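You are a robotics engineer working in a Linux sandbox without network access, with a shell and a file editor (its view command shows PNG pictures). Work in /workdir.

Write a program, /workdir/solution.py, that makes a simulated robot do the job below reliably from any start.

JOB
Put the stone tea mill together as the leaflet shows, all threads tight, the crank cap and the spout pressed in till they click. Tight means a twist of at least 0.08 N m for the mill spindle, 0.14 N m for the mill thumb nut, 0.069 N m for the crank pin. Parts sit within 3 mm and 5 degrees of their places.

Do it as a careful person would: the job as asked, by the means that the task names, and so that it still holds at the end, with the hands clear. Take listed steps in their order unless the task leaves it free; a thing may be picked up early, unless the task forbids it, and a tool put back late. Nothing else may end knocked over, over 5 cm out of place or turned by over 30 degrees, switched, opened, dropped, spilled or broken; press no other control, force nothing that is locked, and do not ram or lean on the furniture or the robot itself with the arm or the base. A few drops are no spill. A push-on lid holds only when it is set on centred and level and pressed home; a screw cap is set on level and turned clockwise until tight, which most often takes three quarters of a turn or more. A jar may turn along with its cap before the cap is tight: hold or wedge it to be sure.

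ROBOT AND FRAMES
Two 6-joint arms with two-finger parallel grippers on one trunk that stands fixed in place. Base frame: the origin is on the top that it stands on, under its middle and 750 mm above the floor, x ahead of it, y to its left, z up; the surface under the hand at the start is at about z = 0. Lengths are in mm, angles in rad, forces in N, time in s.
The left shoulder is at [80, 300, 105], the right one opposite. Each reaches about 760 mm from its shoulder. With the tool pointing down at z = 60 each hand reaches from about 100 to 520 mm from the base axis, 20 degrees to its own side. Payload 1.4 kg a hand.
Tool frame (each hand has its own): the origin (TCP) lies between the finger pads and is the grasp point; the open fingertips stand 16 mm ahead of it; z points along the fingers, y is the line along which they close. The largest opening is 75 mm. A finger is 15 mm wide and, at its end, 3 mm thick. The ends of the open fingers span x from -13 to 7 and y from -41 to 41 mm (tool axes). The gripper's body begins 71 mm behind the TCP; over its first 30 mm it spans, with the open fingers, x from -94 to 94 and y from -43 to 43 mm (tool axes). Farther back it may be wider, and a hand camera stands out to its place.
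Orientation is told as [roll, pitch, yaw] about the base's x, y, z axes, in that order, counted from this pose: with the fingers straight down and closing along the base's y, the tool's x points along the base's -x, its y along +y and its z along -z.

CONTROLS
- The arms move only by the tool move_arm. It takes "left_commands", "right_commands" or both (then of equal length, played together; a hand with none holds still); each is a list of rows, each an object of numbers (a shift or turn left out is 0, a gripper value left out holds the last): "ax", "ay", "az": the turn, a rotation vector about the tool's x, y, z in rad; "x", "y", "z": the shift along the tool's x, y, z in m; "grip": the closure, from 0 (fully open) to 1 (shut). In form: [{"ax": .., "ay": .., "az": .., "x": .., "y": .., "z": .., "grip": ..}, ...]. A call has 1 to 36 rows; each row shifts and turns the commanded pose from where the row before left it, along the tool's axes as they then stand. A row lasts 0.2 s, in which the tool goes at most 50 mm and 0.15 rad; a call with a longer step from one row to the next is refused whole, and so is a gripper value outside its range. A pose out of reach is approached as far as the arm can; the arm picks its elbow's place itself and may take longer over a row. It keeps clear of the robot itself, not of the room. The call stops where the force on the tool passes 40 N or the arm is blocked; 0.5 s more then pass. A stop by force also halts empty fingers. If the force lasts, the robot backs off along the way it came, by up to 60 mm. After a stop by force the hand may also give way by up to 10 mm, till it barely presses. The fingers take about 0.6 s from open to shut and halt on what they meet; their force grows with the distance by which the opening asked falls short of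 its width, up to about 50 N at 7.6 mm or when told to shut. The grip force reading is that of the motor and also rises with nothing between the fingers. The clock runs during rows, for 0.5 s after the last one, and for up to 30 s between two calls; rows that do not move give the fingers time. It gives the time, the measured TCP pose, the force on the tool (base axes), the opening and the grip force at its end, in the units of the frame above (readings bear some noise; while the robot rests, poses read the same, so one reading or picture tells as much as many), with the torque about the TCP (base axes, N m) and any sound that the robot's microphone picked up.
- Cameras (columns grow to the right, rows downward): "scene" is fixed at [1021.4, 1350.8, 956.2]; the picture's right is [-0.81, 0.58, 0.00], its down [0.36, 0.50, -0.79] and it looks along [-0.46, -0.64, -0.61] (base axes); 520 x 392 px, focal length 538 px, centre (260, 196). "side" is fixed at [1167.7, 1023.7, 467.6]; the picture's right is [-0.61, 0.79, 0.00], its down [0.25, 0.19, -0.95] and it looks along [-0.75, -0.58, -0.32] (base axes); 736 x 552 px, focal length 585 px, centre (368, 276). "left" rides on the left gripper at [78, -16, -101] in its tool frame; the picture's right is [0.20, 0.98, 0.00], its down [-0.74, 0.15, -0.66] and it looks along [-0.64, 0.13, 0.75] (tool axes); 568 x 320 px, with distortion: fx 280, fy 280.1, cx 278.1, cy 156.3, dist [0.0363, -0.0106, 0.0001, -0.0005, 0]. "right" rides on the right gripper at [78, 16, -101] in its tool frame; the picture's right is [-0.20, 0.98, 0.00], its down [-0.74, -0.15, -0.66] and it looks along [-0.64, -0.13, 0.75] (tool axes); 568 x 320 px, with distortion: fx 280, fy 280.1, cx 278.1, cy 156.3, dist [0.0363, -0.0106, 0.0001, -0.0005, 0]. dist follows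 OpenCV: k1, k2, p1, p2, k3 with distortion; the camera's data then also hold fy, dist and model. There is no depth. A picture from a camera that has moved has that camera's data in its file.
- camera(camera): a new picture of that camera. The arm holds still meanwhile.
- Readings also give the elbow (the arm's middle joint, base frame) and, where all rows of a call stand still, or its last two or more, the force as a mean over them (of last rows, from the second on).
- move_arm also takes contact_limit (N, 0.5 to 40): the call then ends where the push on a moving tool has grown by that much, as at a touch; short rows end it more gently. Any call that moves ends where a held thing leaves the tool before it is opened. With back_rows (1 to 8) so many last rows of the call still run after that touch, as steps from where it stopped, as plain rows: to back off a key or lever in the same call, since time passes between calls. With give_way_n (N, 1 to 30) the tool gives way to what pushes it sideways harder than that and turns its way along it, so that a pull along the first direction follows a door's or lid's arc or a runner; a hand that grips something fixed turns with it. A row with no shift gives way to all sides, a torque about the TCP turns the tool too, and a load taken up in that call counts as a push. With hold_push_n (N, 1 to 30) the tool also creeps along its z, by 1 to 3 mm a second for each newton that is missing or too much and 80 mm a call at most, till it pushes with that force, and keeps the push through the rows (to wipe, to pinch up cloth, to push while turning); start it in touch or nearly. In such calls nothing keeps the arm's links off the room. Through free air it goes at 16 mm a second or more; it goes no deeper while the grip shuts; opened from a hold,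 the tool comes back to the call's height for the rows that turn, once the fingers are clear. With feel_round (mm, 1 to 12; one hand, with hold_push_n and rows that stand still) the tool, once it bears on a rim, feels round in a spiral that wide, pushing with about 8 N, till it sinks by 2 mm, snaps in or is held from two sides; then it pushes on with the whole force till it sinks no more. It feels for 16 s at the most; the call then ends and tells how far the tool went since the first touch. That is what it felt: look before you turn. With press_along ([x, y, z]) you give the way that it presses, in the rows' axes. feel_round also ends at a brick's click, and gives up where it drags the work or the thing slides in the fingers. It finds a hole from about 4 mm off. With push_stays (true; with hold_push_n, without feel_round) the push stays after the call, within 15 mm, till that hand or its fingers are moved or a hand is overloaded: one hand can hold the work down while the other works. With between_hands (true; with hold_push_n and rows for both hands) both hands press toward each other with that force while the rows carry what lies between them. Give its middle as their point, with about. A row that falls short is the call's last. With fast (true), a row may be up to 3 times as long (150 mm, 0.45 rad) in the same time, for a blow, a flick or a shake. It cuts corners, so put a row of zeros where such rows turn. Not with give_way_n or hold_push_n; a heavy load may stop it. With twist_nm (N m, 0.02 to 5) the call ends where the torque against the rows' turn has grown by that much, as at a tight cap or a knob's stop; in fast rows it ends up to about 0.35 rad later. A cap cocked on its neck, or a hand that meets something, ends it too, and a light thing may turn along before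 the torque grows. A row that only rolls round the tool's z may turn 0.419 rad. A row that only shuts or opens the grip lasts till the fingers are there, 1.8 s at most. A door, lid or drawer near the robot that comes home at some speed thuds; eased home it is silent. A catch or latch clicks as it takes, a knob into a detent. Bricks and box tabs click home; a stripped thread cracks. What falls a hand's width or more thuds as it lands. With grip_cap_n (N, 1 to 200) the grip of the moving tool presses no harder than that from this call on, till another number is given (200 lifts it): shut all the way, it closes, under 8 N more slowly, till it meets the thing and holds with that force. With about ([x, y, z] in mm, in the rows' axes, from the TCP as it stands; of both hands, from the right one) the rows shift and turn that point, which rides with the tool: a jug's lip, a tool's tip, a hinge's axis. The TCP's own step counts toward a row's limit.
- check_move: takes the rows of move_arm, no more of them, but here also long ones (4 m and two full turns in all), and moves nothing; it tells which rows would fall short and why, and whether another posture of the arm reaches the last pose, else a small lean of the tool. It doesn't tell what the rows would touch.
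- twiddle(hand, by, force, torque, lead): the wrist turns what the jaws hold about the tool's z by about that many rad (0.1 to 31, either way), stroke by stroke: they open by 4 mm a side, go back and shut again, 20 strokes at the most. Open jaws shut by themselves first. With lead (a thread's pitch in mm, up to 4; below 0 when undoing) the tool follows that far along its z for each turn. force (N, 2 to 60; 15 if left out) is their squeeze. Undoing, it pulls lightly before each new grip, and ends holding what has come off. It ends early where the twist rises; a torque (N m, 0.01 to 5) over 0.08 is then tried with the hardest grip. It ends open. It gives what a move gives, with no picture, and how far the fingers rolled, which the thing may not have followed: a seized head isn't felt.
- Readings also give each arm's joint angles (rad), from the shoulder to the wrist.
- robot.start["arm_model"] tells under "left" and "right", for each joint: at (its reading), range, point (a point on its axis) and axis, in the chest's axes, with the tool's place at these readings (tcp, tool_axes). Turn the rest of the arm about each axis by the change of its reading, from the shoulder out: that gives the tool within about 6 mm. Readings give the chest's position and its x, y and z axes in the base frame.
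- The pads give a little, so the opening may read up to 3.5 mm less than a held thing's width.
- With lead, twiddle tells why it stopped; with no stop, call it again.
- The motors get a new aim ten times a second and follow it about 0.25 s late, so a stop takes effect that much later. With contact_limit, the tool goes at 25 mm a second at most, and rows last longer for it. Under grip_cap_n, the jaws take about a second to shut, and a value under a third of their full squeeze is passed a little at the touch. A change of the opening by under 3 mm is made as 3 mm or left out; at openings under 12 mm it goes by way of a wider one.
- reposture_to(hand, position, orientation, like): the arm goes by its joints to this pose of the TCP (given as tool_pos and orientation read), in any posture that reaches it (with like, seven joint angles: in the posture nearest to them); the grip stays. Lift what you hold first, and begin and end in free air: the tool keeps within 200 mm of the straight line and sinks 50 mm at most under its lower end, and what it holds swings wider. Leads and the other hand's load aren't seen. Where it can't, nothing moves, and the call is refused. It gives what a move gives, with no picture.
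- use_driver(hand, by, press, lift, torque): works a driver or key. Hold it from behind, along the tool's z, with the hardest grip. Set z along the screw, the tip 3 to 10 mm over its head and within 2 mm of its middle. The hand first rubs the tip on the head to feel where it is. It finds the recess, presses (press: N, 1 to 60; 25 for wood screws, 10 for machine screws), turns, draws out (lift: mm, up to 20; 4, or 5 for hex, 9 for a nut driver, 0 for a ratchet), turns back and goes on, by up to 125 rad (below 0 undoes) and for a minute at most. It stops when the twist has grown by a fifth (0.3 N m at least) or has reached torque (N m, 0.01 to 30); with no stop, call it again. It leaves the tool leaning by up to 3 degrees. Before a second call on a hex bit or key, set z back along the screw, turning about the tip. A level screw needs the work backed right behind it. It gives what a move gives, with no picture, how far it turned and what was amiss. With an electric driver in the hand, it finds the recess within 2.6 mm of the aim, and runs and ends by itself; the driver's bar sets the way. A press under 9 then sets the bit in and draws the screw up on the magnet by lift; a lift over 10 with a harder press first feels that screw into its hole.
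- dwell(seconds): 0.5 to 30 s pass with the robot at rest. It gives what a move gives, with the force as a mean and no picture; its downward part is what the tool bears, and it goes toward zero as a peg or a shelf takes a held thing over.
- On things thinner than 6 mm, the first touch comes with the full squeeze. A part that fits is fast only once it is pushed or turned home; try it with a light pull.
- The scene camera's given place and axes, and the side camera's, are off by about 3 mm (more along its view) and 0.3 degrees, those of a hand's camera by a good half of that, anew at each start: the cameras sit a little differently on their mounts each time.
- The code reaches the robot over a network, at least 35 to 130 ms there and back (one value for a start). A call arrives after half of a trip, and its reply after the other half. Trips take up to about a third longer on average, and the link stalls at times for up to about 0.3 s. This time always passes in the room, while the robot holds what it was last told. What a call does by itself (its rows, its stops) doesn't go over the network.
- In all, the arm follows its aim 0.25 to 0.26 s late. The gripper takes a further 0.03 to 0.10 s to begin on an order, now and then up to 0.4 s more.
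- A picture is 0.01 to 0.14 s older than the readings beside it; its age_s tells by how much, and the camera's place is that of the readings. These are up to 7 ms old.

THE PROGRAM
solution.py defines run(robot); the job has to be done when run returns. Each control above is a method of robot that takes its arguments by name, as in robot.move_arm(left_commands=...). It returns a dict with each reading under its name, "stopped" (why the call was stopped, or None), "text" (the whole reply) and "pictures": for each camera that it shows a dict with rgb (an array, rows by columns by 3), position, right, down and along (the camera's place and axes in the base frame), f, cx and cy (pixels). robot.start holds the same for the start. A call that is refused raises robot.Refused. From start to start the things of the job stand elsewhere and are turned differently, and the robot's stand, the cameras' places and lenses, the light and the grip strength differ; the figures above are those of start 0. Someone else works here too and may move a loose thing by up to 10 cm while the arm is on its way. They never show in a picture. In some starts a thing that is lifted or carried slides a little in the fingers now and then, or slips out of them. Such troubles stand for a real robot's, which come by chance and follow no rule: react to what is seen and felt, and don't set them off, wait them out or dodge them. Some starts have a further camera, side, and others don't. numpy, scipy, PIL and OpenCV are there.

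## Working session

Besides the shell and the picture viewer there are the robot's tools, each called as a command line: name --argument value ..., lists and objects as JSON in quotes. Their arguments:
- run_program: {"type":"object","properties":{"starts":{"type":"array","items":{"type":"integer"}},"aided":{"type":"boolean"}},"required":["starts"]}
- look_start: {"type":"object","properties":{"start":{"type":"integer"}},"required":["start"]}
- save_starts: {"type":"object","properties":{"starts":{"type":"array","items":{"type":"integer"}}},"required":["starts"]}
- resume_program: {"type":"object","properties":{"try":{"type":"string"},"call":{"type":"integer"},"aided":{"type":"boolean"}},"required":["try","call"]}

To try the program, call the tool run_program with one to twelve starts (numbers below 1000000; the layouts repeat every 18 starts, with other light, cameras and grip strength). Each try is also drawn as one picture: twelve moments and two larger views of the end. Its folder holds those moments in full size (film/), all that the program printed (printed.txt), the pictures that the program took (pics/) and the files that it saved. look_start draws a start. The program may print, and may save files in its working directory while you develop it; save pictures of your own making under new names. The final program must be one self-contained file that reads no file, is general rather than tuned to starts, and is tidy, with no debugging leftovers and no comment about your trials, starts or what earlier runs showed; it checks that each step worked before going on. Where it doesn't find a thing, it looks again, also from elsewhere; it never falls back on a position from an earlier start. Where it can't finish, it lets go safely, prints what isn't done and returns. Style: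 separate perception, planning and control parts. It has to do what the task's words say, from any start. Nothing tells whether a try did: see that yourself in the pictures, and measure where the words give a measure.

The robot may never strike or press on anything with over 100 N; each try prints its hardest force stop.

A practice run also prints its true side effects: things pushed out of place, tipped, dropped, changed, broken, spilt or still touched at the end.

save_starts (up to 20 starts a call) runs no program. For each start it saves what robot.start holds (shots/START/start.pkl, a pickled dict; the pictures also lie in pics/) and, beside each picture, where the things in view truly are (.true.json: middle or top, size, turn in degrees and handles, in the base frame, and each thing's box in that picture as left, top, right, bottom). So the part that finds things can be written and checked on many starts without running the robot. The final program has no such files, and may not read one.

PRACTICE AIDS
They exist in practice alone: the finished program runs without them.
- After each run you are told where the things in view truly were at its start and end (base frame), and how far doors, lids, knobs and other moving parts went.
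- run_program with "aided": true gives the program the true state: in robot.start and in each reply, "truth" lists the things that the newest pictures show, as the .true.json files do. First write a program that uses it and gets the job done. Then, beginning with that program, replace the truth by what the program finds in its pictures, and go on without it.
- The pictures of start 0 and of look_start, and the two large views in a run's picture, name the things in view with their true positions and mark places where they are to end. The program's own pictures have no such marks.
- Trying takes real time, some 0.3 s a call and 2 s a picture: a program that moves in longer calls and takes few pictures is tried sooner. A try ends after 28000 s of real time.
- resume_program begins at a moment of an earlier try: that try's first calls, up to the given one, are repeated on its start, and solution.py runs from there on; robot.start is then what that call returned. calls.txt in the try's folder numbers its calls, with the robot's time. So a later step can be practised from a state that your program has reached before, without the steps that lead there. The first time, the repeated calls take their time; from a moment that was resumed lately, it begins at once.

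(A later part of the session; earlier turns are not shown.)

```bash
cd /workdir && ls && wc -l src/*.py && cat build.sh && cat dev/full.py
```

```text
build.sh
dev
pics
runs
shots
solution.py
src
start0
tmp
    39 src/00_head.py
   214 src/10_geometry.py
   144 src/20_models.py
    59 src/25_kinematics.py
   557 src/30_perception.py
   229 src/35_finding.py
   470 src/40_planning.py
   185 src/50_control.py
   577 src/60_job.py
  2474 total
#!/bin/bash
# joins src/ into lib.py (for experiments) ; with "final" also into solution.py
cd /workdir
python3 - "$@" <<'P'
import glob,sys
text='\n\n\n'.join(open(f).read().strip('\n') for f in sorted(glob.glob('src/*.py')))+'\n'
open('dev/lib.py','w').write(text)
if 'final' in sys.argv: open('solution.py','w').write(text)
P
import sys; sys.path.insert(0,'/workdir/dev')
from harness import *
def run(robot): fresh(robot).run()
```

```bash
cd /workdir && cat src/60_job.py
```

```text
# ======================================================================================================
# The job
# ======================================================================================================

class Skills:
    """Looking and moving about. One arm works at a time, while the other rests."""

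    GOOD = 0.5
    SLIDE = np.array([2.0, 0.15, 2.5, 0.004, 0.04, 0.004])

    def __init__(self, robot):
        self.robot, self.scene = robot, Scene()
        self.arms, self.active = [Arm(robot, side, self.scene) for side in ("left", "right")], None
        self.overhead = Frame(self.scene.estimate)
        self.overhead.put(None, picture_pose(robot.start["pictures"]["scene"]), spread(3, 5, 0.005, 0.005))
        self.finder = Finder(self.scene, [(0, 0)] + [arm.kinematics.base for arm in self.arms])
        self.planner = Planner(self.scene, self.arms, self.finder)
        self.mill, self.runner, self.crank = (self.scene[name] for name in ("mill base", "runner stone", "crank"))
        self.glances = Counter()

    # ---- looking -------------------------------------------------------------------------------------

    def calibrate(self, arm, view):
        """Fit the open fingers, which tells where the camera sits on the hand."""
        hand, view.hand, arm.fingers.shape = view.hand, None, finger_shape(arm.gap)
        self.scene.observe(view, [arm.fingers], 0.55)
        view.hand = hand

    def guesses(self, thing):
        """Allow for a slight chance move of a thing, and list the larger ones that it may have made, each with
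        its handicap. A held thing drops between the fingers or, less likely, tips there."""
        if isinstance(thing.parent, Tool):
            thing.loosen(0.08 * self.SLIDE, shift(*PAD))
            plumb = pose(turn((0, np.arctan2(*-thing.parent.pose[2, (0, 2)]), 0)), PAD)
            overlap = carry(thing.pose, thing.corners)[:, 2].max() - carry(thing.parent.pose, TIP)[2]
            drops = [(0.1, partial(thing.loosen, np.r_[0.1 * drop, 0.15, 1, 0.004, 0.002 * drop, 0.004], plumb,
                                   np.r_[0, 0, drop, 0, 0, 0])) for drop in np.arange(1.5, overlap, 2.0)]
            return drops + [(0.18 + abs(swing) / 2, partial(thing.loosen, self.SLIDE, plumb, np.r_[0, 0, drop, 0, swing, 0]))
                            for swing in (0, 0.1, -0.1, 0.2, -0.2, 0.3, -0.3) for drop in (0, 5)]
        if thing is self.crank:
            self.runner.stir(0, 0, 0.02)
            return [(0.1, partial(self.runner.stir, 0, 0, 0.05, swing)) for swing in (0.1, -0.1, 0.22, -0.22, 0.34, -0.34)]
        thing.stir(0.5, 0.03, 0.005)
        swings = (0, np.pi) if thing.name == SPOUT or thing.fallen else (0,)
        return [(0.1, partial(thing.stir, 3.5, 0.1, 0.03, swing)) for swing in swings]

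    def look(self, arm, *needed):
        """Take a picture and fit all that it shows; the needed things have to be found in it."""
        scene, view = self.scene, arm.view()
        guesses = {thing: self.guesses(thing) for thing in needed}
        groups = {thing: [thing] for thing in needed}
        if self.crank in needed:
            groups[self.crank] += [rider for rider in scene.family(self.crank)[1:] if rider not in needed]
        others = [thing for thing in scene.in_view(view)
                  if thing not in sum(groups.values(), []) and not thing.rides_on(arm.tool)]
        riders = [thing for thing in others if any(map(thing.rides_on, needed))]
        shares = scene.observe(view, [thing for thing in others if thing not in riders], self.GOOD)
        for thing in self.finder.missed(view, shares):
            self.doubt(thing)
        for thing in needed:
            held, least = thing.parent is arm.tool, 0.33 if thing is self.crank else 0.45
            share = scene.choose(view, groups[thing], guesses[thing], least)
            if held and (share < 0.25 or not arm.holds):
                raise Trouble(f"the {thing.name} has slipped")
            if not held and share < least:
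                self.doubt(thing)
                raise Trouble(f"the {thing.name} isn't where it was")
            thing.trust = Thing.SURE
        scene.observe(view, riders, self.GOOD)
        return view

    def bearers(self, thing):
        """The crank, if the thing goes round with it."""
        return [self.crank] * (thing is self.crank or thing.rides_on(self.crank))

    def doubt(self, thing):
        """Have a thing searched for again. One on a peg may have been moved with its board."""
        if thing.parent is self.scene["peg board"]:
            self.doubt(thing.parent)
        thing.trust = Thing.LOST if thing.parent and thing is not self.crank else Thing.SIGHTED
        self.glances[thing] = 0

    def loaded(self, arm):
        return any(thing.parent is arm.tool for thing in self.scene.found)

    def look_out(self, arm, tool):
        self.travel(arm, tool, None if self.loaded(arm) else FULL_GAP)

    def inspect(self, thing):
        """Look at a thing from a place that shows it well."""
        arm, tool = self.planner.close_up([(thing, thing.pose)], self.active)
        self.look_out(arm, tool)
        self.look(arm, thing)

    def leads(self, wanted):
        """The things that deserve a closer look, each with the pose at which to look for it."""
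        leads = [(thing, thing.pose) for thing in self.scene.found
                 if thing.trust == Thing.SIGHTED and self.glances[thing] < (1 if thing.name in BYSTANDERS else 3)]
        for thing in wanted:
            haunts = [host.pose @ local for host, local in thing.haunts if not host.lost]
            if thing.trust == Thing.LOST and self.glances[thing] < len(haunts):
                leads.append((thing, haunts[self.glances[thing]]))
        return sorted(leads, key=lambda lead: (lead[0].name in BYSTANDERS, self.glances[lead[0]]))

    def survey(self, wanted):
        """Look round, from ever new places, until the wanted things are found and nothing is in doubt."""
        table = table_points(self.arms)
        seen, overhead_turn = np.zeros(len(table)), 4 if self.active else 0
        for count in range(30):
            lost = [thing for thing in wanted if thing.lost or thing.trust < Thing.SURE and thing.name not in BYSTANDERS]
            leads = self.leads(wanted)
            if not lost and not leads:
                return
            if count == overhead_turn:
                self.park()
                self.finder.scan(View(self.robot.camera(camera="scene")["pictures"]["scene"], self.overhead))
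                continue
            if leads:
                self.glances[leads[0][0]] += 1
                arm, tool = self.planner.close_up(leads, self.active)
            else:
                middles = [thing.pose[:3, 3] for thing in lost + [self.mill] if thing.known][:1]
                worths = 0.05 + sum(1 / (1 + ((table - middle) ** 2).sum(1) / 200 ** 2) for middle in middles)
                detail = 0.9 if min(thing.size for thing in lost) < 60 else 0.4
                arm, tool, shown = self.planner.viewpoint(table, worths + 0 * seen, seen, detail, self.active)
                if np.maximum(shown - seen, 0).sum() < 8:
                    return
                seen = np.maximum(seen, shown)
            arm.failures.append((tool, 1.0))
            with suppress(Blocked):
                self.look_out(arm, tool)
            self.finder.scan(self.active.view())

    # ---- moving about --------------------------------------------------------------------------------

    def travel(self, arm, goal, gap=None, then=None):
        """Go to a pose by a clear way, if the robot can follow it and go on from there to the pose then."""
        if self.active not in (None, arm):
            self.park()
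        self.active, arm.aim = arm, goal if then is None else then
        arm.resync()
        onward = [] if then is None else [arm.tool.reading_for(then)]
        for stops in itertools.islice(self.planner.room(arm).route(goal, max(gap or 0, arm.gap)), 5):
            commands = arm.joint_path(stops, 26 if self.loaded(arm) else 42)
            if arm.allows(commands + onward):
                row = sum(separation(commands[0], command)[0] < 40 for command in commands[:-1][:6])
                arm.play(commands, {} if gap is None else {row: gap})
                return arm.resync()
        raise Blocked(f"the {arm.side} arm has no clear way")

    def park(self):
        if self.active:
            self.travel(self.active, rest_pose(self.active))
        self.active = None

    def reach_for(self, arm, thing, grasp, gap):
        """Bring the open hand round a thing; grasp is the tool's pose in the thing's frame."""
        planned = thing.pose @ grasp
        self.travel(arm, self.planner.room(arm).backed(planned, 70), gap, planned)
        self.calibrate(arm, self.look(arm, *self.bearers(thing), thing))
        distance, angle = separation(planned, thing.pose @ grasp)
        if distance > 15 or angle > 15 * DEG:
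            raise Trouble(f"the {thing.name} lies otherwise than planned")
        arm.go(thing.pose @ grasp @ shift(z=-26))
        self.look(arm, thing)
        arm.go(thing.pose @ grasp @ shift(z=-6))
        arm.go(thing.pose @ grasp)
        arm.settle(thing.pose @ grasp, PAD, 1.3, 1.3, 2)

    def let_go(self, arm, gap):
        if arm.lift:
            arm.play(arm.bearing(0.0))
        arm.tool.load = 0.0
        arm.open(gap)
        arm.go(self.planner.room(arm).backed(arm.pose, 50), 15)


class Assembly(Skills):
    """The leaflet's steps. Each raises Trouble where it goes wrong, and can be taken up again from there."""

    PATIENCE = 12
    PROBES = ((0, 0), (0, 0), (1.5, 0), (-1.5, 0), (0, 1.5), (0, -1.5), (3, 0), (-3, 0))

    def __init__(self, robot):
        super().__init__(robot)
        self.done, self.turned = set(), 0.0

    # ---- carrying ------------------------------------------------------------------------------------

    def pick(self, step, arm, grasp):
        thing = self.scene[step.name]
        self.reach_for(arm, thing, grasp, opening(step))
        if thing.anchor is None:
            thing.anchor = thing.pose[:3, 3]
        arm.close(step.force)
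        if not arm.spans(step.width):
            self.doubt(thing)
            raise Trouble(f"the fingers missed the {thing.name}")
        support, askew = thing.parent, np.arcsin(grasp[2, 1])
        thing.hand_to(arm.tool, spread(0.4, 0.3, 0.01, 0))
        thing.loosen(np.array([0, 1.5, 0, 0.01 + abs(askew) / 2, 0, 0.01]), shift(*PAD),
                     np.r_[0, 0, 0, -askew / 2, 0, 0])
        thing.loosen(spread(0, 0, 0, 0.02 * (thing.name in TURNED)))
        if support is self.scene["peg board"]:
            support.loosen(spread(1.5, 0, 0, 0.02))
        self.lift(step, arm)
        self.look(arm, thing)

    def lift(self, step, arm):
        """Take up the held part's weight and raise it straight off what it stands on."""
        thing = self.scene[step.name]
        beside, above, _ = self.misfit(step)
        rise = step.clear - above if beside < 15 else 40 - thing.pose[2, 3] if thing.pose[2, 3] < 25 else 15
        arm.tool.load = step.weight / 6
        start, taut = arm.pose, arm.bearing(step.weight, carry(thing.local, (0, 0, thing.middle[2])))
        arm.play(taut + straight(taut[-1], shift(z=np.clip(rise, 0, 16)) @ taut[-1], 4))
        if rise > 16:
            arm.go(shift(z=rise) @ start)

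    def put_down(self, step, arm, stop):
        """Leave the held part on the table."""
        thing = self.scene[step.name]
        self.travel(arm, shift(z=30) @ stop @ inverse(thing.local), then=stop @ inverse(thing.local))
        self.look(arm, thing)
        arm.go(shift(z=8) @ stop @ inverse(thing.local))
        arm.slide((stop[2, 3] - 3 - thing.pose[2, 3]) * UP, 4)
        ground = thing.pose @ inverse(thing.rest)
        thing.lay(upright(*ground[:2, 3], 0, yaw_of(ground)) @ thing.rest, 2.5 + 10 * tilt_of(ground), 0.03)
        self.let_go(arm, release(step))

    def stand_up(self, step):
        transfer = self.planner.righting(step)
        self.pick(step, transfer.arm, transfer.grasp)
        self.put_down(step, transfer.arm, transfer.stop)
        self.look(transfer.arm, self.scene[step.name])

    def set_on(self, step, arm, landing):
        """Lower the held part onto its seat. Where it stops at the mouth, probe round about."""
        thing, host = self.scene[step.name], self.scene[step.host]

        def goal(height, aside=(0, 0)):
            tool = self.planner.seat(step) @ shift(step.out, 0, height) @ landing @ inverse(thing.local)
            back = unit(tool[:3, 0] * (1, 1, 0))
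            return shift(*aside[0] * back + aside[1] * np.cross(UP, back)) @ tool

        def line_up(tool, tolerance):
            arm.go(tool)
            arm.settle(tool, thing.local[:3, 3], tolerance, 2.5)

        def lower(height, pace):
            arm.slide((height - self.misfit(step)[1]) * UP, pace)

        def entered():
            beside, above, _ = self.misfit(step)
            return self.clicked(step) or beside < 7 and above < max(step.mouth - 3, (step.mouth + step.rest) / 2)

        self.travel(arm, goal(step.clear), then=goal(step.rest))
        self.look(arm, thing, self.mill, *self.bearers(host))
        if step.clear > step.mouth + 20:
            line_up(goal(step.clear - 4), 2.0)
        for aside in self.PROBES:
            line_up(goal(step.mouth + 6), 1.5)
            self.look(arm, thing, *self.bearers(host))
            line_up(goal(step.mouth + 3, aside), 0.7)
            lower(step.mouth - 8, 3)
            if step.snug:
                self.push(arm, thing.local[:3, 3], 32, lambda force: force >= 8 and not entered())
            if entered():
                break
        else:
            raise Trouble(f"the {thing.name} doesn't go on the {host.name}")
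        if step.out:
            arm.slide(-(step.out + 3) * self.mill.pose[:3, 0], 2)
        while self.misfit(step)[1] > step.rest + 14:
            height = self.misfit(step)[1] - 11
            arm.go(goal(height), 4)
            if self.misfit(step)[1] > height + 7:
                arm.relax()
                break
        else:
            lower(min(step.rest - 4, self.misfit(step)[1]), 6)
        here = inverse(host.pose) @ thing.pose
        thing.put(host, upright(*step.seat, yaw_of(here)) @ shift(z=np.clip(self.misfit(step)[1], 0, step.rest + 1)),
                  spread(0.7 + step.out, 2, 0.015, 0.02 * (thing.name in TURNED)))
        self.let_go(arm, release(step))

    def misfit(self, step):
        """How far a part lies beside its seat and above it, and how much it tilts."""
        here = inverse(self.planner.seat(step)) @ self.scene[step.name].pose
        return np.hypot(*here[:2, 3]), here[2, 3], tilt_of(here)

    def seated(self, step):
        thing, (beside, above, tilt) = self.scene[step.name], self.misfit(step)
        slack = 2 if step.finish == "press" else 1
        return thing.parent is self.scene[step.host] and (self.clicked(step) or (
            beside < 4.5 and -4 < above < step.rest + 3.5 * slack and tilt < 5 * DEG * slack))

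    def clicked(self, step):
        return step.finish == "press" and any(arm.clicked for arm in self.arms)

    def bring(self, step):
        """Take a part to its seat, by way of the table where no single grasp serves."""
        thing, seat = self.scene[step.name], (self.scene[step.host], shift(*step.seat) @ shift(z=step.rest))
        self.turned = 0.0
        for _ in range(5):
            stop = None
            if thing.rides_on(Tool):
                arm, = (arm for arm in self.arms if arm.tool is thing.parent)
            elif thing.fallen:
                self.stand_up(replace(step, width=65) if step.name == SPOUT else step)
                continue
            else:
                transfer = self.planner.transfer(step)
                arm, stop = transfer.arm, transfer.stop
                self.pick(step, arm, transfer.grasp)
            landing = self.planner.landing(step, arm) if stop is None else None
            if landing is None:
                self.put_down(step, arm, self.planner.put_aside(step, arm) if stop is None else stop)
                continue
            thing.haunts = [seat] + [haunt for haunt in thing.haunts if haunt[0] is not seat[0]]
            self.set_on(step, arm, landing)
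            self.look(arm, *self.bearers(thing), thing)
            if self.seated(step):
                return
            break
        raise Trouble(f"the {thing.name} isn't on its seat")

    # ---- turning and pressing ------------------------------------------------------------------------

    @staticmethod
    def arc(arm, place, grasp, start, end, angle=0.14):
        """Commands that swing the hand round the upright axis through a place."""
        lag = (arm.command - arm.tool.reading)[2, 3]
        azimuths = np.linspace(start, end, 2 + int(abs(end - start) / angle))[1:]
        return [shift(z=lag) @ arm.tool.reading_for(upright(*place, azimuth) @ grasp) for azimuth in azimuths]

    def take_for_turning(self, step, gap):
        """Bring an open hand round a seated part. Return the arm, the tool's pose at azimuth 0 over the part's
        foot, and the least, the present and the greatest azimuth."""
        thing = self.scene[step.name]
        arm, lean, *ends = self.planner.strokes(step)
        grasp, middle = hold(step.tip, lean), np.mean(ends)
        self.reach_for(arm, thing, inverse(thing.pose) @ upright(*thing.pose[:3, 3], middle) @ grasp, gap)
        for k, way in enumerate((-1, 1)):
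            while not arm.allows(self.arc(arm, thing.pose[:3, 3], grasp, middle, ends[k] + 0.05 * way)):
                ends[k] -= 0.15 * way
                if (ends[k] - middle) * way < 0:
                    raise Blocked(f"the {arm.side} arm can't turn the {thing.name}")
        return arm, grasp, ends[0], middle, ends[1]

    def screw(self, step):
        """Turn a part stroke by stroke until it is down and the twist has stayed high for three strokes."""
        thing, gap = self.scene[step.name], step.width + 18
        arm, grasp, low, middle, high = self.take_for_turning(step, gap)

        def tool(azimuth):
            return upright(*thing.pose[:3, 3], azimuth) @ grasp

        def azimuth():
            return middle + wrap(yaw_of(arm.pose @ inverse(grasp)) - middle)

        start, firm = middle, 0
        for count in range(20 + int(50 / (high - low))):
            arm.close(step.force)
            if not arm.spans(step.width):
                self.doubt(thing)
                raise Trouble(f"the fingers missed the {thing.name}")
            end = max(low, start - 0.45) if firm else low
            why = arm.attempt([arm.command] + self.arc(arm, thing.pose[:3, 3], grasp, start, end),
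                              **({} if firm else dict(twist_nm=0.12)))
            if why and "torque" not in why:
                raise Blocked(f"the {arm.side} arm {why}")
            turned = start - azimuth()
            self.turned += turned
            firm = firm + 1 if why or arm.sense("ft_torque")[2] > 0.13 else 0
            if not firm and self.misfit(step)[1] > 0:
                thing.nominal = shift(z=-0.9 * turned / (2 * np.pi)) @ thing.nominal
            if count % 4 == 0 or firm:
                thing.loosen(spread(0.3, 0.5, 0.005, 0))
                self.look(arm, *self.bearers(thing))
            if firm >= 3:
                if self.turned > 5.5 * 2 * np.pi or self.misfit(step)[1] < 1.5:
                    return self.let_go(arm, release(step))
                firm = 0
            arm.open(gap)
            start = min(high, azimuth() + 0.45) if firm else high
            arm.play(straight(arm.command, arm.command_for(tool(azimuth())))
                     + self.arc(arm, thing.pose[:3, 3], grasp, azimuth(), start, 0.25), fast=True)
            arm.settle(tool(start), PAD, 2.2, 1.5, 1)
        raise Trouble(f"the {thing.name} doesn't get tight")

    def align(self, step):
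        """Turn the runner by its hub until the crank points away from the spout."""
        for _ in range(6):
            self.inspect(self.crank)
            miss = wrap(yaw_of(self.mill.pose) - yaw_of(self.runner.pose))
            if abs(miss) < (6 if step is RUNNER else 2.5) * DEG:
                return
            arm, grasp, low, middle, high = self.take_for_turning(RUNNER, opening(RUNNER))
            swing, place = np.clip(miss, low - high, high - low), self.runner.pose[:3, 3]
            start = np.clip(middle, low - min(swing, 0), high - max(swing, 0))
            arm.play([arm.command] + self.arc(arm, place, grasp, middle, start))
            arm.close(45)
            self.runner.loosen(spread(0.3, 0.2, 0.003, 0.05), twist=np.r_[0, 0, 0, 0, 0, 0.93 * swing])
            arm.play(self.arc(arm, place, grasp, start, start + swing))
            arm.open(opening(RUNNER))
            arm.play(self.arc(arm, place, grasp, start + swing, middle))
            self.let_go(arm, opening(RUNNER))
        raise Trouble("the crank doesn't turn")

    def swing(self, _step):
        """Where no hand could bring the spout in level, push the mill round by its board's front corner."""
        for _ in range(3):
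            angle = self.planner.swing()
            if abs(angle) < DEG:
                return
            self.shove(angle)

    def shove(self, angle):
        """Keep asking the hand to be a little inside the board: the push grows until the mill gives way."""
        mill, way = self.mill, np.sign(angle)
        arm, tool = self.planner.shove(angle)
        goal, lever = yaw_of(mill.pose) + angle, CORNER[0] - PIVOT[0, 3]

        def inside(depth, height=0.0):
            return mill.pose @ shift(0, way * depth, height) @ tool

        self.travel(arm, self.planner.room(arm).backed(inside(-16, 20), 30), 0.0, inside(-16))
        self.look(arm, mill)
        arm.go(inside(-16, 20))
        arm.go(inside(-16), 8)
        arm.settle(inside(-16), TIP, 3, 1.5)
        arm.go(inside(0), 6)
        for _ in range(14 + int(abs(angle) * lever / 6)):
            arm.go(inside(10), 6)
            _, depth, rise = carry(inverse(mill.pose) @ arm.pose, TIP) - carry(tool, TIP)
            if rise > 8:
                break
            swing = way * max(way * depth, 0) / lever
            mill.loosen(spread(30, 0, 0, 0.12) * np.sqrt(swing * angle), mill.local @ PIVOT, np.r_[[0] * 5, swing])
            if way * wrap(goal - yaw_of(mill.pose)) < DEG:
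                break
        arm.relax()
        arm.go(inside(-14))
        arm.go(inside(-14, 25))
        with suppress(Trouble):
            self.inspect(mill)
        self.survey([mill])

    @staticmethod
    def push(arm, point, most, enough=lambda force: False):
        """Press down at a point of the tool, harder and harder, until it clicks or the hand slips off."""
        start = carry(arm.pose, point)
        for force in range(4, most + 1, 4):
            if (arm.clicked or arm.attempt(arm.bearing(-force, point)) or enough(force)
                    or np.linalg.norm(carry(arm.pose, point) - start) > 15 or arm.sense("ft_force")[2] > 34):
                break
        arm.attempt(arm.bearing(0.0))

    def press(self, step):
        """Push a part home with the shut fingertips."""
        thing = self.scene[step.name]
        if not self.clicked(step):
            arm, tool = self.planner.poke(step)
            above = self.planner.seat(step) @ shift(z=20) @ tool
            self.travel(arm, self.planner.room(arm).backed(above, 25), 0.0, self.planner.seat(step) @ tool)
            self.look(arm, *self.bearers(thing), thing)
            above = self.planner.seat(step) @ shift(z=14) @ tool
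            arm.go(above)
            arm.settle(above, TIP, 1.0, 3)
            arm.go(self.planner.seat(step) @ tool, 5)
            self.push(arm, TIP, 44)
            arm.slide(20 * UP)
            arm.go(self.planner.room(arm).backed(arm.pose, 30))
            thing.loosen(spread(1, 2, 0.03, 0))
            self.look(arm, *self.bearers(thing), thing)
        if not self.clicked(step):
            raise Trouble(f"the {thing.name} doesn't click")

    # ---- the steps -----------------------------------------------------------------------------------

    def work(self, step):
        """Do what is left of a step."""
        thing = self.scene[step.name]
        self.survey([self.mill, thing])
        for needed in (self.mill, thing):
            if needed.lost:
                for other in [other for other in self.scene.found if not other.parent]:
                    self.doubt(other)
                raise Missing(f"the {needed.name} isn't to be found")
        if self.seated(step):
            self.inspect(thing)
        if not self.seated(step):
            self.done.discard(step)
            if step.prepare and not thing.rides_on(Tool):
                getattr(self, step.prepare)(step)
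            self.bring(step)
        if step not in self.done:
            if step.finish:
                getattr(self, step.finish)(step)
            turn_left = yaw_of(thing.local) * (step is RUNNER)
            thing.put(thing.parent, upright(*step.seat, turn_left), spread(0.4, 0.4, 0.004, 0.02 * (step is RUNNER)))
            self.done.add(step)

    def recover(self, step, trouble):
        """Get the working hand clear, and note what has become of the part."""
        arm, thing = self.active, self.scene[step.name]
        if arm is None:
            return
        if arm.aim is not None:
            arm.failures.append((arm.aim, 2 * BARRED if isinstance(trouble, Blocked) else 2.0))
        held = thing.parent is arm.tool
        arm.pause()
        if arm.strain > 10:
            arm.relax()
        if held:
            if arm.holds:
                return self.lift(step, arm)
            thing.put(None, shift(*thing.pose[:2, 3]), np.zeros(6))
            thing.trust, self.glances[thing] = Thing.LOST, 0
        if held or self.planner.room(arm).judge(arm.pose[None], FULL_GAP)[0][0] < 25:
            self.let_go(arm, max(arm.gap, release(step)) * arm.holds)

    def fit(self, step):
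        """Work at a step until it is done. Return what stands in the way, or None."""
        for arm in self.arms:
            arm.failures, arm.clicked = [], False
        patience = self.PATIENCE
        while True:
            try:
                return self.work(step)
            except Trouble as trouble:
                with suppress(Trouble):
                    self.recover(step, trouble)
                patience -= trouble.weight
                if patience <= 0:
                    return trouble

    def review(self, step):
        """Look at a loose part once more, and put it back if it has been moved. Return what is amiss, or None."""
        thing = self.scene[step.name]
        with suppress(Trouble):
            return self.inspect(thing)
        with suppress(Trouble):
            self.survey([thing])
        if thing.lost:
            return Trouble("it can't be seen on its seat")
        return self.fit(step) if self.misfit(step)[0] > 15 else None

    def leave(self):
        """Put down what is still held, and take the hands away."""
        for step in STEPS:
            for arm in self.arms:
                if self.scene[step.name].parent is arm.tool:
                    with suppress(Trouble):
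                        self.put_down(step, arm, self.planner.put_aside(step, arm))
        with suppress(Trouble):
            self.park()

    def run(self):
        for arm in self.arms:
            arm.play(straight(arm.command, rest_pose(arm)))
        with suppress(Trouble):
            self.survey(list(self.scene.things.values()))
        for act, step in [(self.fit, step) for step in STEPS] + [(self.review, LID), (self.review, SIEVE)]:
            trouble = act(step)
            if trouble:
                self.done.discard(step)
                print(f"Stopped at the {step.name}: {trouble}.")
                break
        self.leave()
        missing = [step.name for step in STEPS if step not in self.done]
        print("Not fitted: " + ", ".join(missing) + "." if missing else "The mill is put together.")


def run(robot):
    Assembly(robot).run()
```

```bash
cd /workdir && cat src/00_head.py src/35_finding.py
```

```text
"""Assemble the stone tea mill in the leaflet's order.

Perception fits edge models of the parts to the pictures and keeps one Kalman estimate of all poses and
of the arms' own errors. Planning picks an arm, a lean and a clear path for each step. Control moves,
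feels and checks. Lengths are in mm, angles in rad, forces in N.
"""
import itertools
import re
from collections import Counter
from contextlib import contextmanager, suppress
from dataclasses import dataclass, replace
from functools import cached_property, partial

import cv2
import numpy as np
from scipy.spatial import ConvexHull, Delaunay
from scipy.spatial.transform import Rotation

UP = np.array([0.0, 0.0, 1.0])
DOWN = np.diag([-1.0, 1.0, -1.0])
DEG = np.pi / 180


class Trouble(Exception):
    """A step did not go as it should. Its weight tells how much of the patience with that step it uses up."""

    weight = 1.0


class Blocked(Trouble):
    """An arm could not make a move."""

    weight = 0.6


class Missing(Trouble):
    """A thing was searched for in vain."""

    weight = 4.0
def tint(colours):
    """Redness, greenness and brightness, on a scale on which the exposure is a mere shift."""
    red, green, blue = np.moveaxis(np.log(np.asarray(colours, np.float32) + 10), -1, 0)
    return np.stack([red - blue, green - (red + blue) / 2, (red + green + blue) / 3], -1)


def likeness(colours, wanted):
    wanted = tint(wanted)
    misses = (tint(colours) - wanted) / (0.25 * np.abs(wanted) * (1, 0.6, 0) + (0.1, 0.03, 0.35))
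    return 1 / (1 + (misses ** 2).sum(-1) / 6) ** 2


class Finder:
    """Finds things anywhere in a picture: patches of their colour are tried with their edges."""

    LARGE = (("leaflet",), ("mill base",), ("peg board",), ("paper cup", "other paper cup"))
    LEVELS = (0, 10, 17.4, 68.2, 100, 131.1)
    YAWS = np.arange(-180, 180, 15) * DEG
    CELLS = np.moveaxis(np.mgrid[80:500:5.0, -800:800:5.0, :1][..., 0], 0, -1)
    LIKELY, CERTAIN, CERTAIN_IF_LARGE = 0.5, 0.68, 0.8
    LOOK_ALIKES = {"powder sieve": 0.16}  # its rim fits the bowl's, too

    def __init__(self, scene, fixtures):
        self.scene, self.fixtures, self.scores = scene, np.array(fixtures), {}
        self.stands = list(fixtures)
        self.dark, self.sightings = np.zeros((2, *self.CELLS.shape[:2]), np.float32)

    def scan(self, view):
        """Fit the things that are sure to a picture, and search it for all others, the large ones first."""
        scene = self.scene
        sure = [thing for thing in scene.in_view(view) if thing.trust == Thing.SURE and not thing.rides_on(Tool)]
        for thing in self.missed(view, scene.observe(view, sure, 0.5)):
            thing.trust = Thing.SIGHTED
        small = [name for name in PATCHES if name not in sum(self.LARGE, ())]
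        for names in (*self.LARGE, small):
            things = [scene[name] for name in names]
            for thing in things:
                if thing.trust == Thing.LOST:
                    self._try_haunts(view, thing)
            self._search(view, [thing for thing in things if thing.trust < Thing.SURE])
        if scene["crank"].trust < Thing.SURE and not scene["crank"].lost:
            self._find_crank(view)
        self._note_gaps(view)
        self.stands += [point[:2] for thing in scene.found if thing.trust == Thing.SURE and not thing.parent
                        for point in carry(thing.pose, thing.outline[thing.outline[:, 2] < 5])]

    def missed(self, view, shares):
        """Of the things on the table that were fitted to a picture, those that it should show but doesn't."""
        return [thing for thing, share in shares.items()
                if share < 0.2 and not thing.parent and self.shown(view, thing) > 0.95]

    def on_table(self, places):
        """Which places lie among those on which something has been seen to stand."""
        return Delaunay(self.stands).find_simplex(places[:, :2]) >= 0

    def flaws(self, places):
        """How likely the table is, round each place, to have a gap that a small part could fall into."""
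        flaws = cv2.blur((self.dark + 0.05) / (self.sightings + 0.5), (17, 17))
        rows, columns = np.round((places - self.CELLS[0, 0])[:, :2] / 5).astype(int).T
        return flaws[rows.clip(0, len(flaws) - 1), columns.clip(0, flaws.shape[1] - 1)]

    def _note_gaps(self, view):
        camera = view.camera.pose
        shown = view.covers(camera, self.CELLS)
        shown[shown] = self.scene.open_to(camera[:3, 3], self.CELLS[shown], tolerance=3)
        brightness = (40 * tint(view.read(view.pixels(camera, self.CELLS)))[..., 2]).astype(np.uint8)
        self.dark += shown & (brightness + 16.0 < cv2.medianBlur(brightness, 15))
        self.sightings += shown

    def _try_haunts(self, view, thing):
        before = self.scene.state
        for host, local in thing.haunts:
            if not host.lost:
                thing.put(host, local, spread(1, 2, 0.02, 0.03 * (thing.name in TURNED)))
                thing.trust = Thing.SURE
                if self.shown(view, thing) > 0.5 and self._sharp(view, thing):
                    share = self.scene.observe(view, [thing], 0).get(thing, 0)
                    if share * self._colour_fit(view, thing) ** 0.2 > self.LIKELY:
                        return
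                self.scene.state = before

    def _find_crank(self, view):
        """Try the runner at every turn."""
        scene, runner, crank = self.scene, self.scene["runner stone"], self.scene["crank"]
        before, fits = scene.state, []
        for swing in np.arange(-180, 180, 10) * DEG:
            runner.loosen(spread(0, 0, 0, 0.05), twist=np.r_[0, 0, 0, 0, 0, swing])
            if self.shown(view, crank) > 0.4:
                shares = scene.observe(view, scene.family(crank), 0)
                fits.append((np.mean(list(shares.values()) or [0]), scene.state))
            scene.state = before
        share, state = max(fits, key=lambda fit: fit[0], default=(0, before))
        if share >= self.CERTAIN and self._sharp(view, runner):
            scene.state, crank.trust = state, Thing.SURE

    def _search(self, view, things):
        """Let the things compete for the places at which the picture shows one of them. A thing that was
        sighted before keeps its pose, unless the picture shows it better or shows that it isn't there."""
        former = {thing: thing.pose for thing in things if thing.trust}
        expected = [thing for thing in former if self._sharp(view, thing) and self.shown(view, thing) > 0.9]
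        for thing in things:
            thing.trust = Thing.LOST
        claims = [(0, thing, None, False) for thing in former if thing not in expected]
        for thing in things:
            for rest in thing.rests[:1] if thing.anchor is None else thing.rests:
                for score, frame, certain in self._matches(view, thing, rest, former.get(thing)):
                    stays = thing in former and separation(former[thing], frame)[0] < 50
                    better = (thing not in former or thing in expected or score > self.scores.get(thing, 0)
                              or stays and certain)
                    if better or stays:
                        claims.append((score + 0.01 * (thing in former) * (1 if stays else -1), thing,
                                       frame if better else None, better and certain))
        for score, thing, frame, certain in sorted(claims, key=lambda claim: -claim[0]):
            if thing.trust == Thing.LOST and self._vacant(thing, thing.pose if frame is None else frame):
                if frame is not None:
                    self.scores[thing] = score
                    self._adopt(view, thing, frame)
                thing.trust = Thing.SURE if certain else Thing.SIGHTED

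    def _adopt(self, view, thing, frame):
        """Take a thing to be at this pose and fit it there. Return how well the picture bears that out."""
        thing.trust = Thing.LOST
        raised = carry(frame, thing.corners)[:, 2].min() > 2
        support = self.scene.ground(carry(frame, [thing.middle]))[1][0] if raised else None
        thing.lay(frame, 20, 0.1)
        thing.trust, family = Thing.SIGHTED, self.scene.family(thing)
        shares = self.scene.observe(view, [thing], 0, near=True)
        if len(family) > 1:
            shares.update(self.scene.observe(view, family, 0, near=True))
        if support:
            thing.hand_to(support, np.zeros(6))
        if thing not in shares or self.shown(view, thing) < 0.6:
            return 0.0
        own = min(shares[thing], self._hold(view, thing) + 0.25)
        riders = [shares[rider] for rider in family[1:] if rider in shares] + [0.3] * (len(shares) < len(family))
        return (own + np.mean(riders or own)) / 2 * self._colour_fit(view, thing) ** min(0.3, 12 / thing.size)

    def _hold(self, view, thing):
        """How firmly the matched edges pin a thing down, against the slide or turn that they resist least."""
        edges = self.scene.edges(view, [thing])[thing]
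        moves = adjoint(shift(*carry(thing.pose, thing.middle))) * (1, 1, 1, 1, 1, 2 / thing.size)
        round_ = isinstance(thing.shape[0], Lathe) and not thing.fallen
        return edges.hold(edges.matched(view), moves[:, (0, 1) if round_ else (0, 1, 5)]) if len(edges) else 0.0

    def shown(self, view, thing):
        """The share of a thing that lies open in the picture."""
        camera, points = view.camera.pose, carry(thing.pose, (3 * thing.corners + thing.middle) / 4)
        return np.mean(view.covers(camera, points)
                       & self.scene.open_to(camera[:3, 3], points, self.scene.family(thing)))

    @staticmethod
    def _sharp(view, thing):
        scale = view.focal[0] / np.linalg.norm(carry(thing.pose, thing.middle) - view.camera.pose[:3, 3])
        return scale > 0.48 or scale * thing.size > 35

    @staticmethod
    def _colour_fit(view, thing):
        colour, middle, radius = thing.patch(thing.rest)
        points = carry(thing.pose, np.mgrid[-3:4, -3:4, -1:2].reshape(3, -1).T * radius / 4 + middle)
        camera = view.camera.pose
        fits = likeness(view.read(view.pixels(camera, points[None]))[0], colour)[view.covers(camera, points)]
        return np.percentile(fits, 65) if len(fits) else 0.0

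    def _vacant(self, thing, frame):
        points = carry(frame, 0.6 * thing.corners + 0.4 * thing.middle)
        return (np.linalg.norm(frame[:2, 3] - self.fixtures, axis=1).min() > 70
                and all(other.distance(points).min() > -3 for other in self.scene.found))

    def _patches(self, view, thing, rest):
        """Where the picture shows the patch of a thing that lies in this way; the clearest first."""
        colour, middle, radius = thing.patch(rest)
        height = carry(rest, middle)[2]
        step, camera = max(radius / (8 if thing.name in CORES else 4), 3), view.camera.pose
        grid = np.mgrid[-60 - radius:700 + radius:step, -1050:1050:step, height:height + 1]
        grid = np.moveaxis(grid[..., 0], 0, -1)
        colours, covered = view.read(view.pixels(camera, grid)), view.covers(camera, grid)
        responses = []
        for wanted, size in [(colour, radius)] + ([CORES[thing.name]] if thing.name in CORES else []):
            like = (likeness(colours, wanted) * covered).astype(np.float32)
            inner, outer = (cv2.GaussianBlur(like, (0, 0), width * size / step) for width in (0.55, 1.4))
            responses.append(np.maximum(inner - 0.8 * outer, 0))
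        response = np.prod(responses, 0) ** (1 / len(responses)) * thing.nearness(grid)
        peaks = (response == cv2.dilate(response, np.ones((5, 5)))) & (response > 0.06)
        eye, levels = camera[:3, 3], np.array([0] if thing.anchor is None else self.LEVELS)
        rays = grid[peaks][np.argsort(-response[peaks])[:40], None] - eye
        places = (eye + rays * (1 - levels / (eye[2] - height))[:, None]).reshape(-1, 3)
        borne = np.abs(self.scene.ground(places)[0] + height - places[:, 2]) < 2
        return places[borne & self.scene.open_to(eye, places, tolerance=radius)]

    def _slide(self, view, thing, rest, frame, size, reach):
        """Slide a thing's edges over the picture, shrunk till the thing's radius is some size pixels, by up to
        reach times that radius. Return the best score and the pose that goes with it."""
        camera, middle = view.camera.pose, carry(frame, thing.middle)
        radius = thing.size * view.focal[0] / np.linalg.norm(middle - camera[:3, 3])
        level = max(0, round(np.log2(radius / size)))
        shape = thing.looks(rest) + (SHAPES["crank"] if thing.name == "runner stone" else [])
        edges = Edges(view, camera, shape, frame, [(shape, frame)], spacing=2.5 * 2 ** level)
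        if len(edges) < 12:
            return 0.0, frame
        reach = int(reach * radius / 2 ** level) + 2
        scores = cv2.GaussianBlur(edges.scores(view, reach, 70, level), (0, 0), 0.6)
        offset = (np.array(np.unravel_index(scores.argmax(), scores.shape))[::-1] - reach) * 2 ** level
        ray = camera[:3, :3] @ view.rays(view.pixels(camera, middle) + offset)[0]
        return scores.max(), shift(*camera[:3, 3] + ray * (middle[2] - camera[2, 3]) / ray[2] - middle) @ frame

    def _matches(self, view, thing, rest, former):
        """Poses at which the picture shows the thing, lying in this way, each with a score and with whether
        it is beyond doubt."""
        fallen, patch = rest is not thing.rests[0], carry(rest, thing.patch(rest)[1])
        yaws, swings, count = [0], [0], 10
        if fallen or thing.name in TURNED:
            yaws, swings, count = self.YAWS, np.linspace(-7, 7, 5) * DEG, 5
        frames = [upright(*place, yaw) @ shift(*-patch) @ rest
                  for place in self._patches(view, thing, rest)[:count] for yaw in yaws]
        if former is not None and former[2, :3] @ rest[2, :3] > 0.8:
            frames.append(former)
        slide, before, matches = partial(self._slide, view, thing, rest), self.scene.state, []
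        rough = sorted((slide(frame, 16, 0.6) for frame in frames), key=lambda match: -match[0])
        for frame in itertools.islice((frame for score, frame in rough if score and self._vacant(thing, frame)), 4):
            outline, frame = max((slide(frame @ inverse(rest) @ upright(yaw=swing) @ rest, 40, 0.1)
                                  for swing in swings), key=lambda match: match[0])
            fit = self._adopt(view, thing, frame) - 0.25 * (1 - thing.nearness(frame[:3, 3]))
            fit -= 0.4 * max(0.5 - outline, 0)
            if fit >= self.LIKELY:
                score = fit + 0.4 * (max(outline, 0.5) - 0.7) - 0.07 * fallen - self.LOOK_ALIKES.get(thing.name, 0)
                certain = fit >= (self.CERTAIN_IF_LARGE if thing.size > 100 else self.CERTAIN)
                matches.append((score, frame, certain and self._sharp(view, thing)))
            self.scene.state = before
        return matches
```

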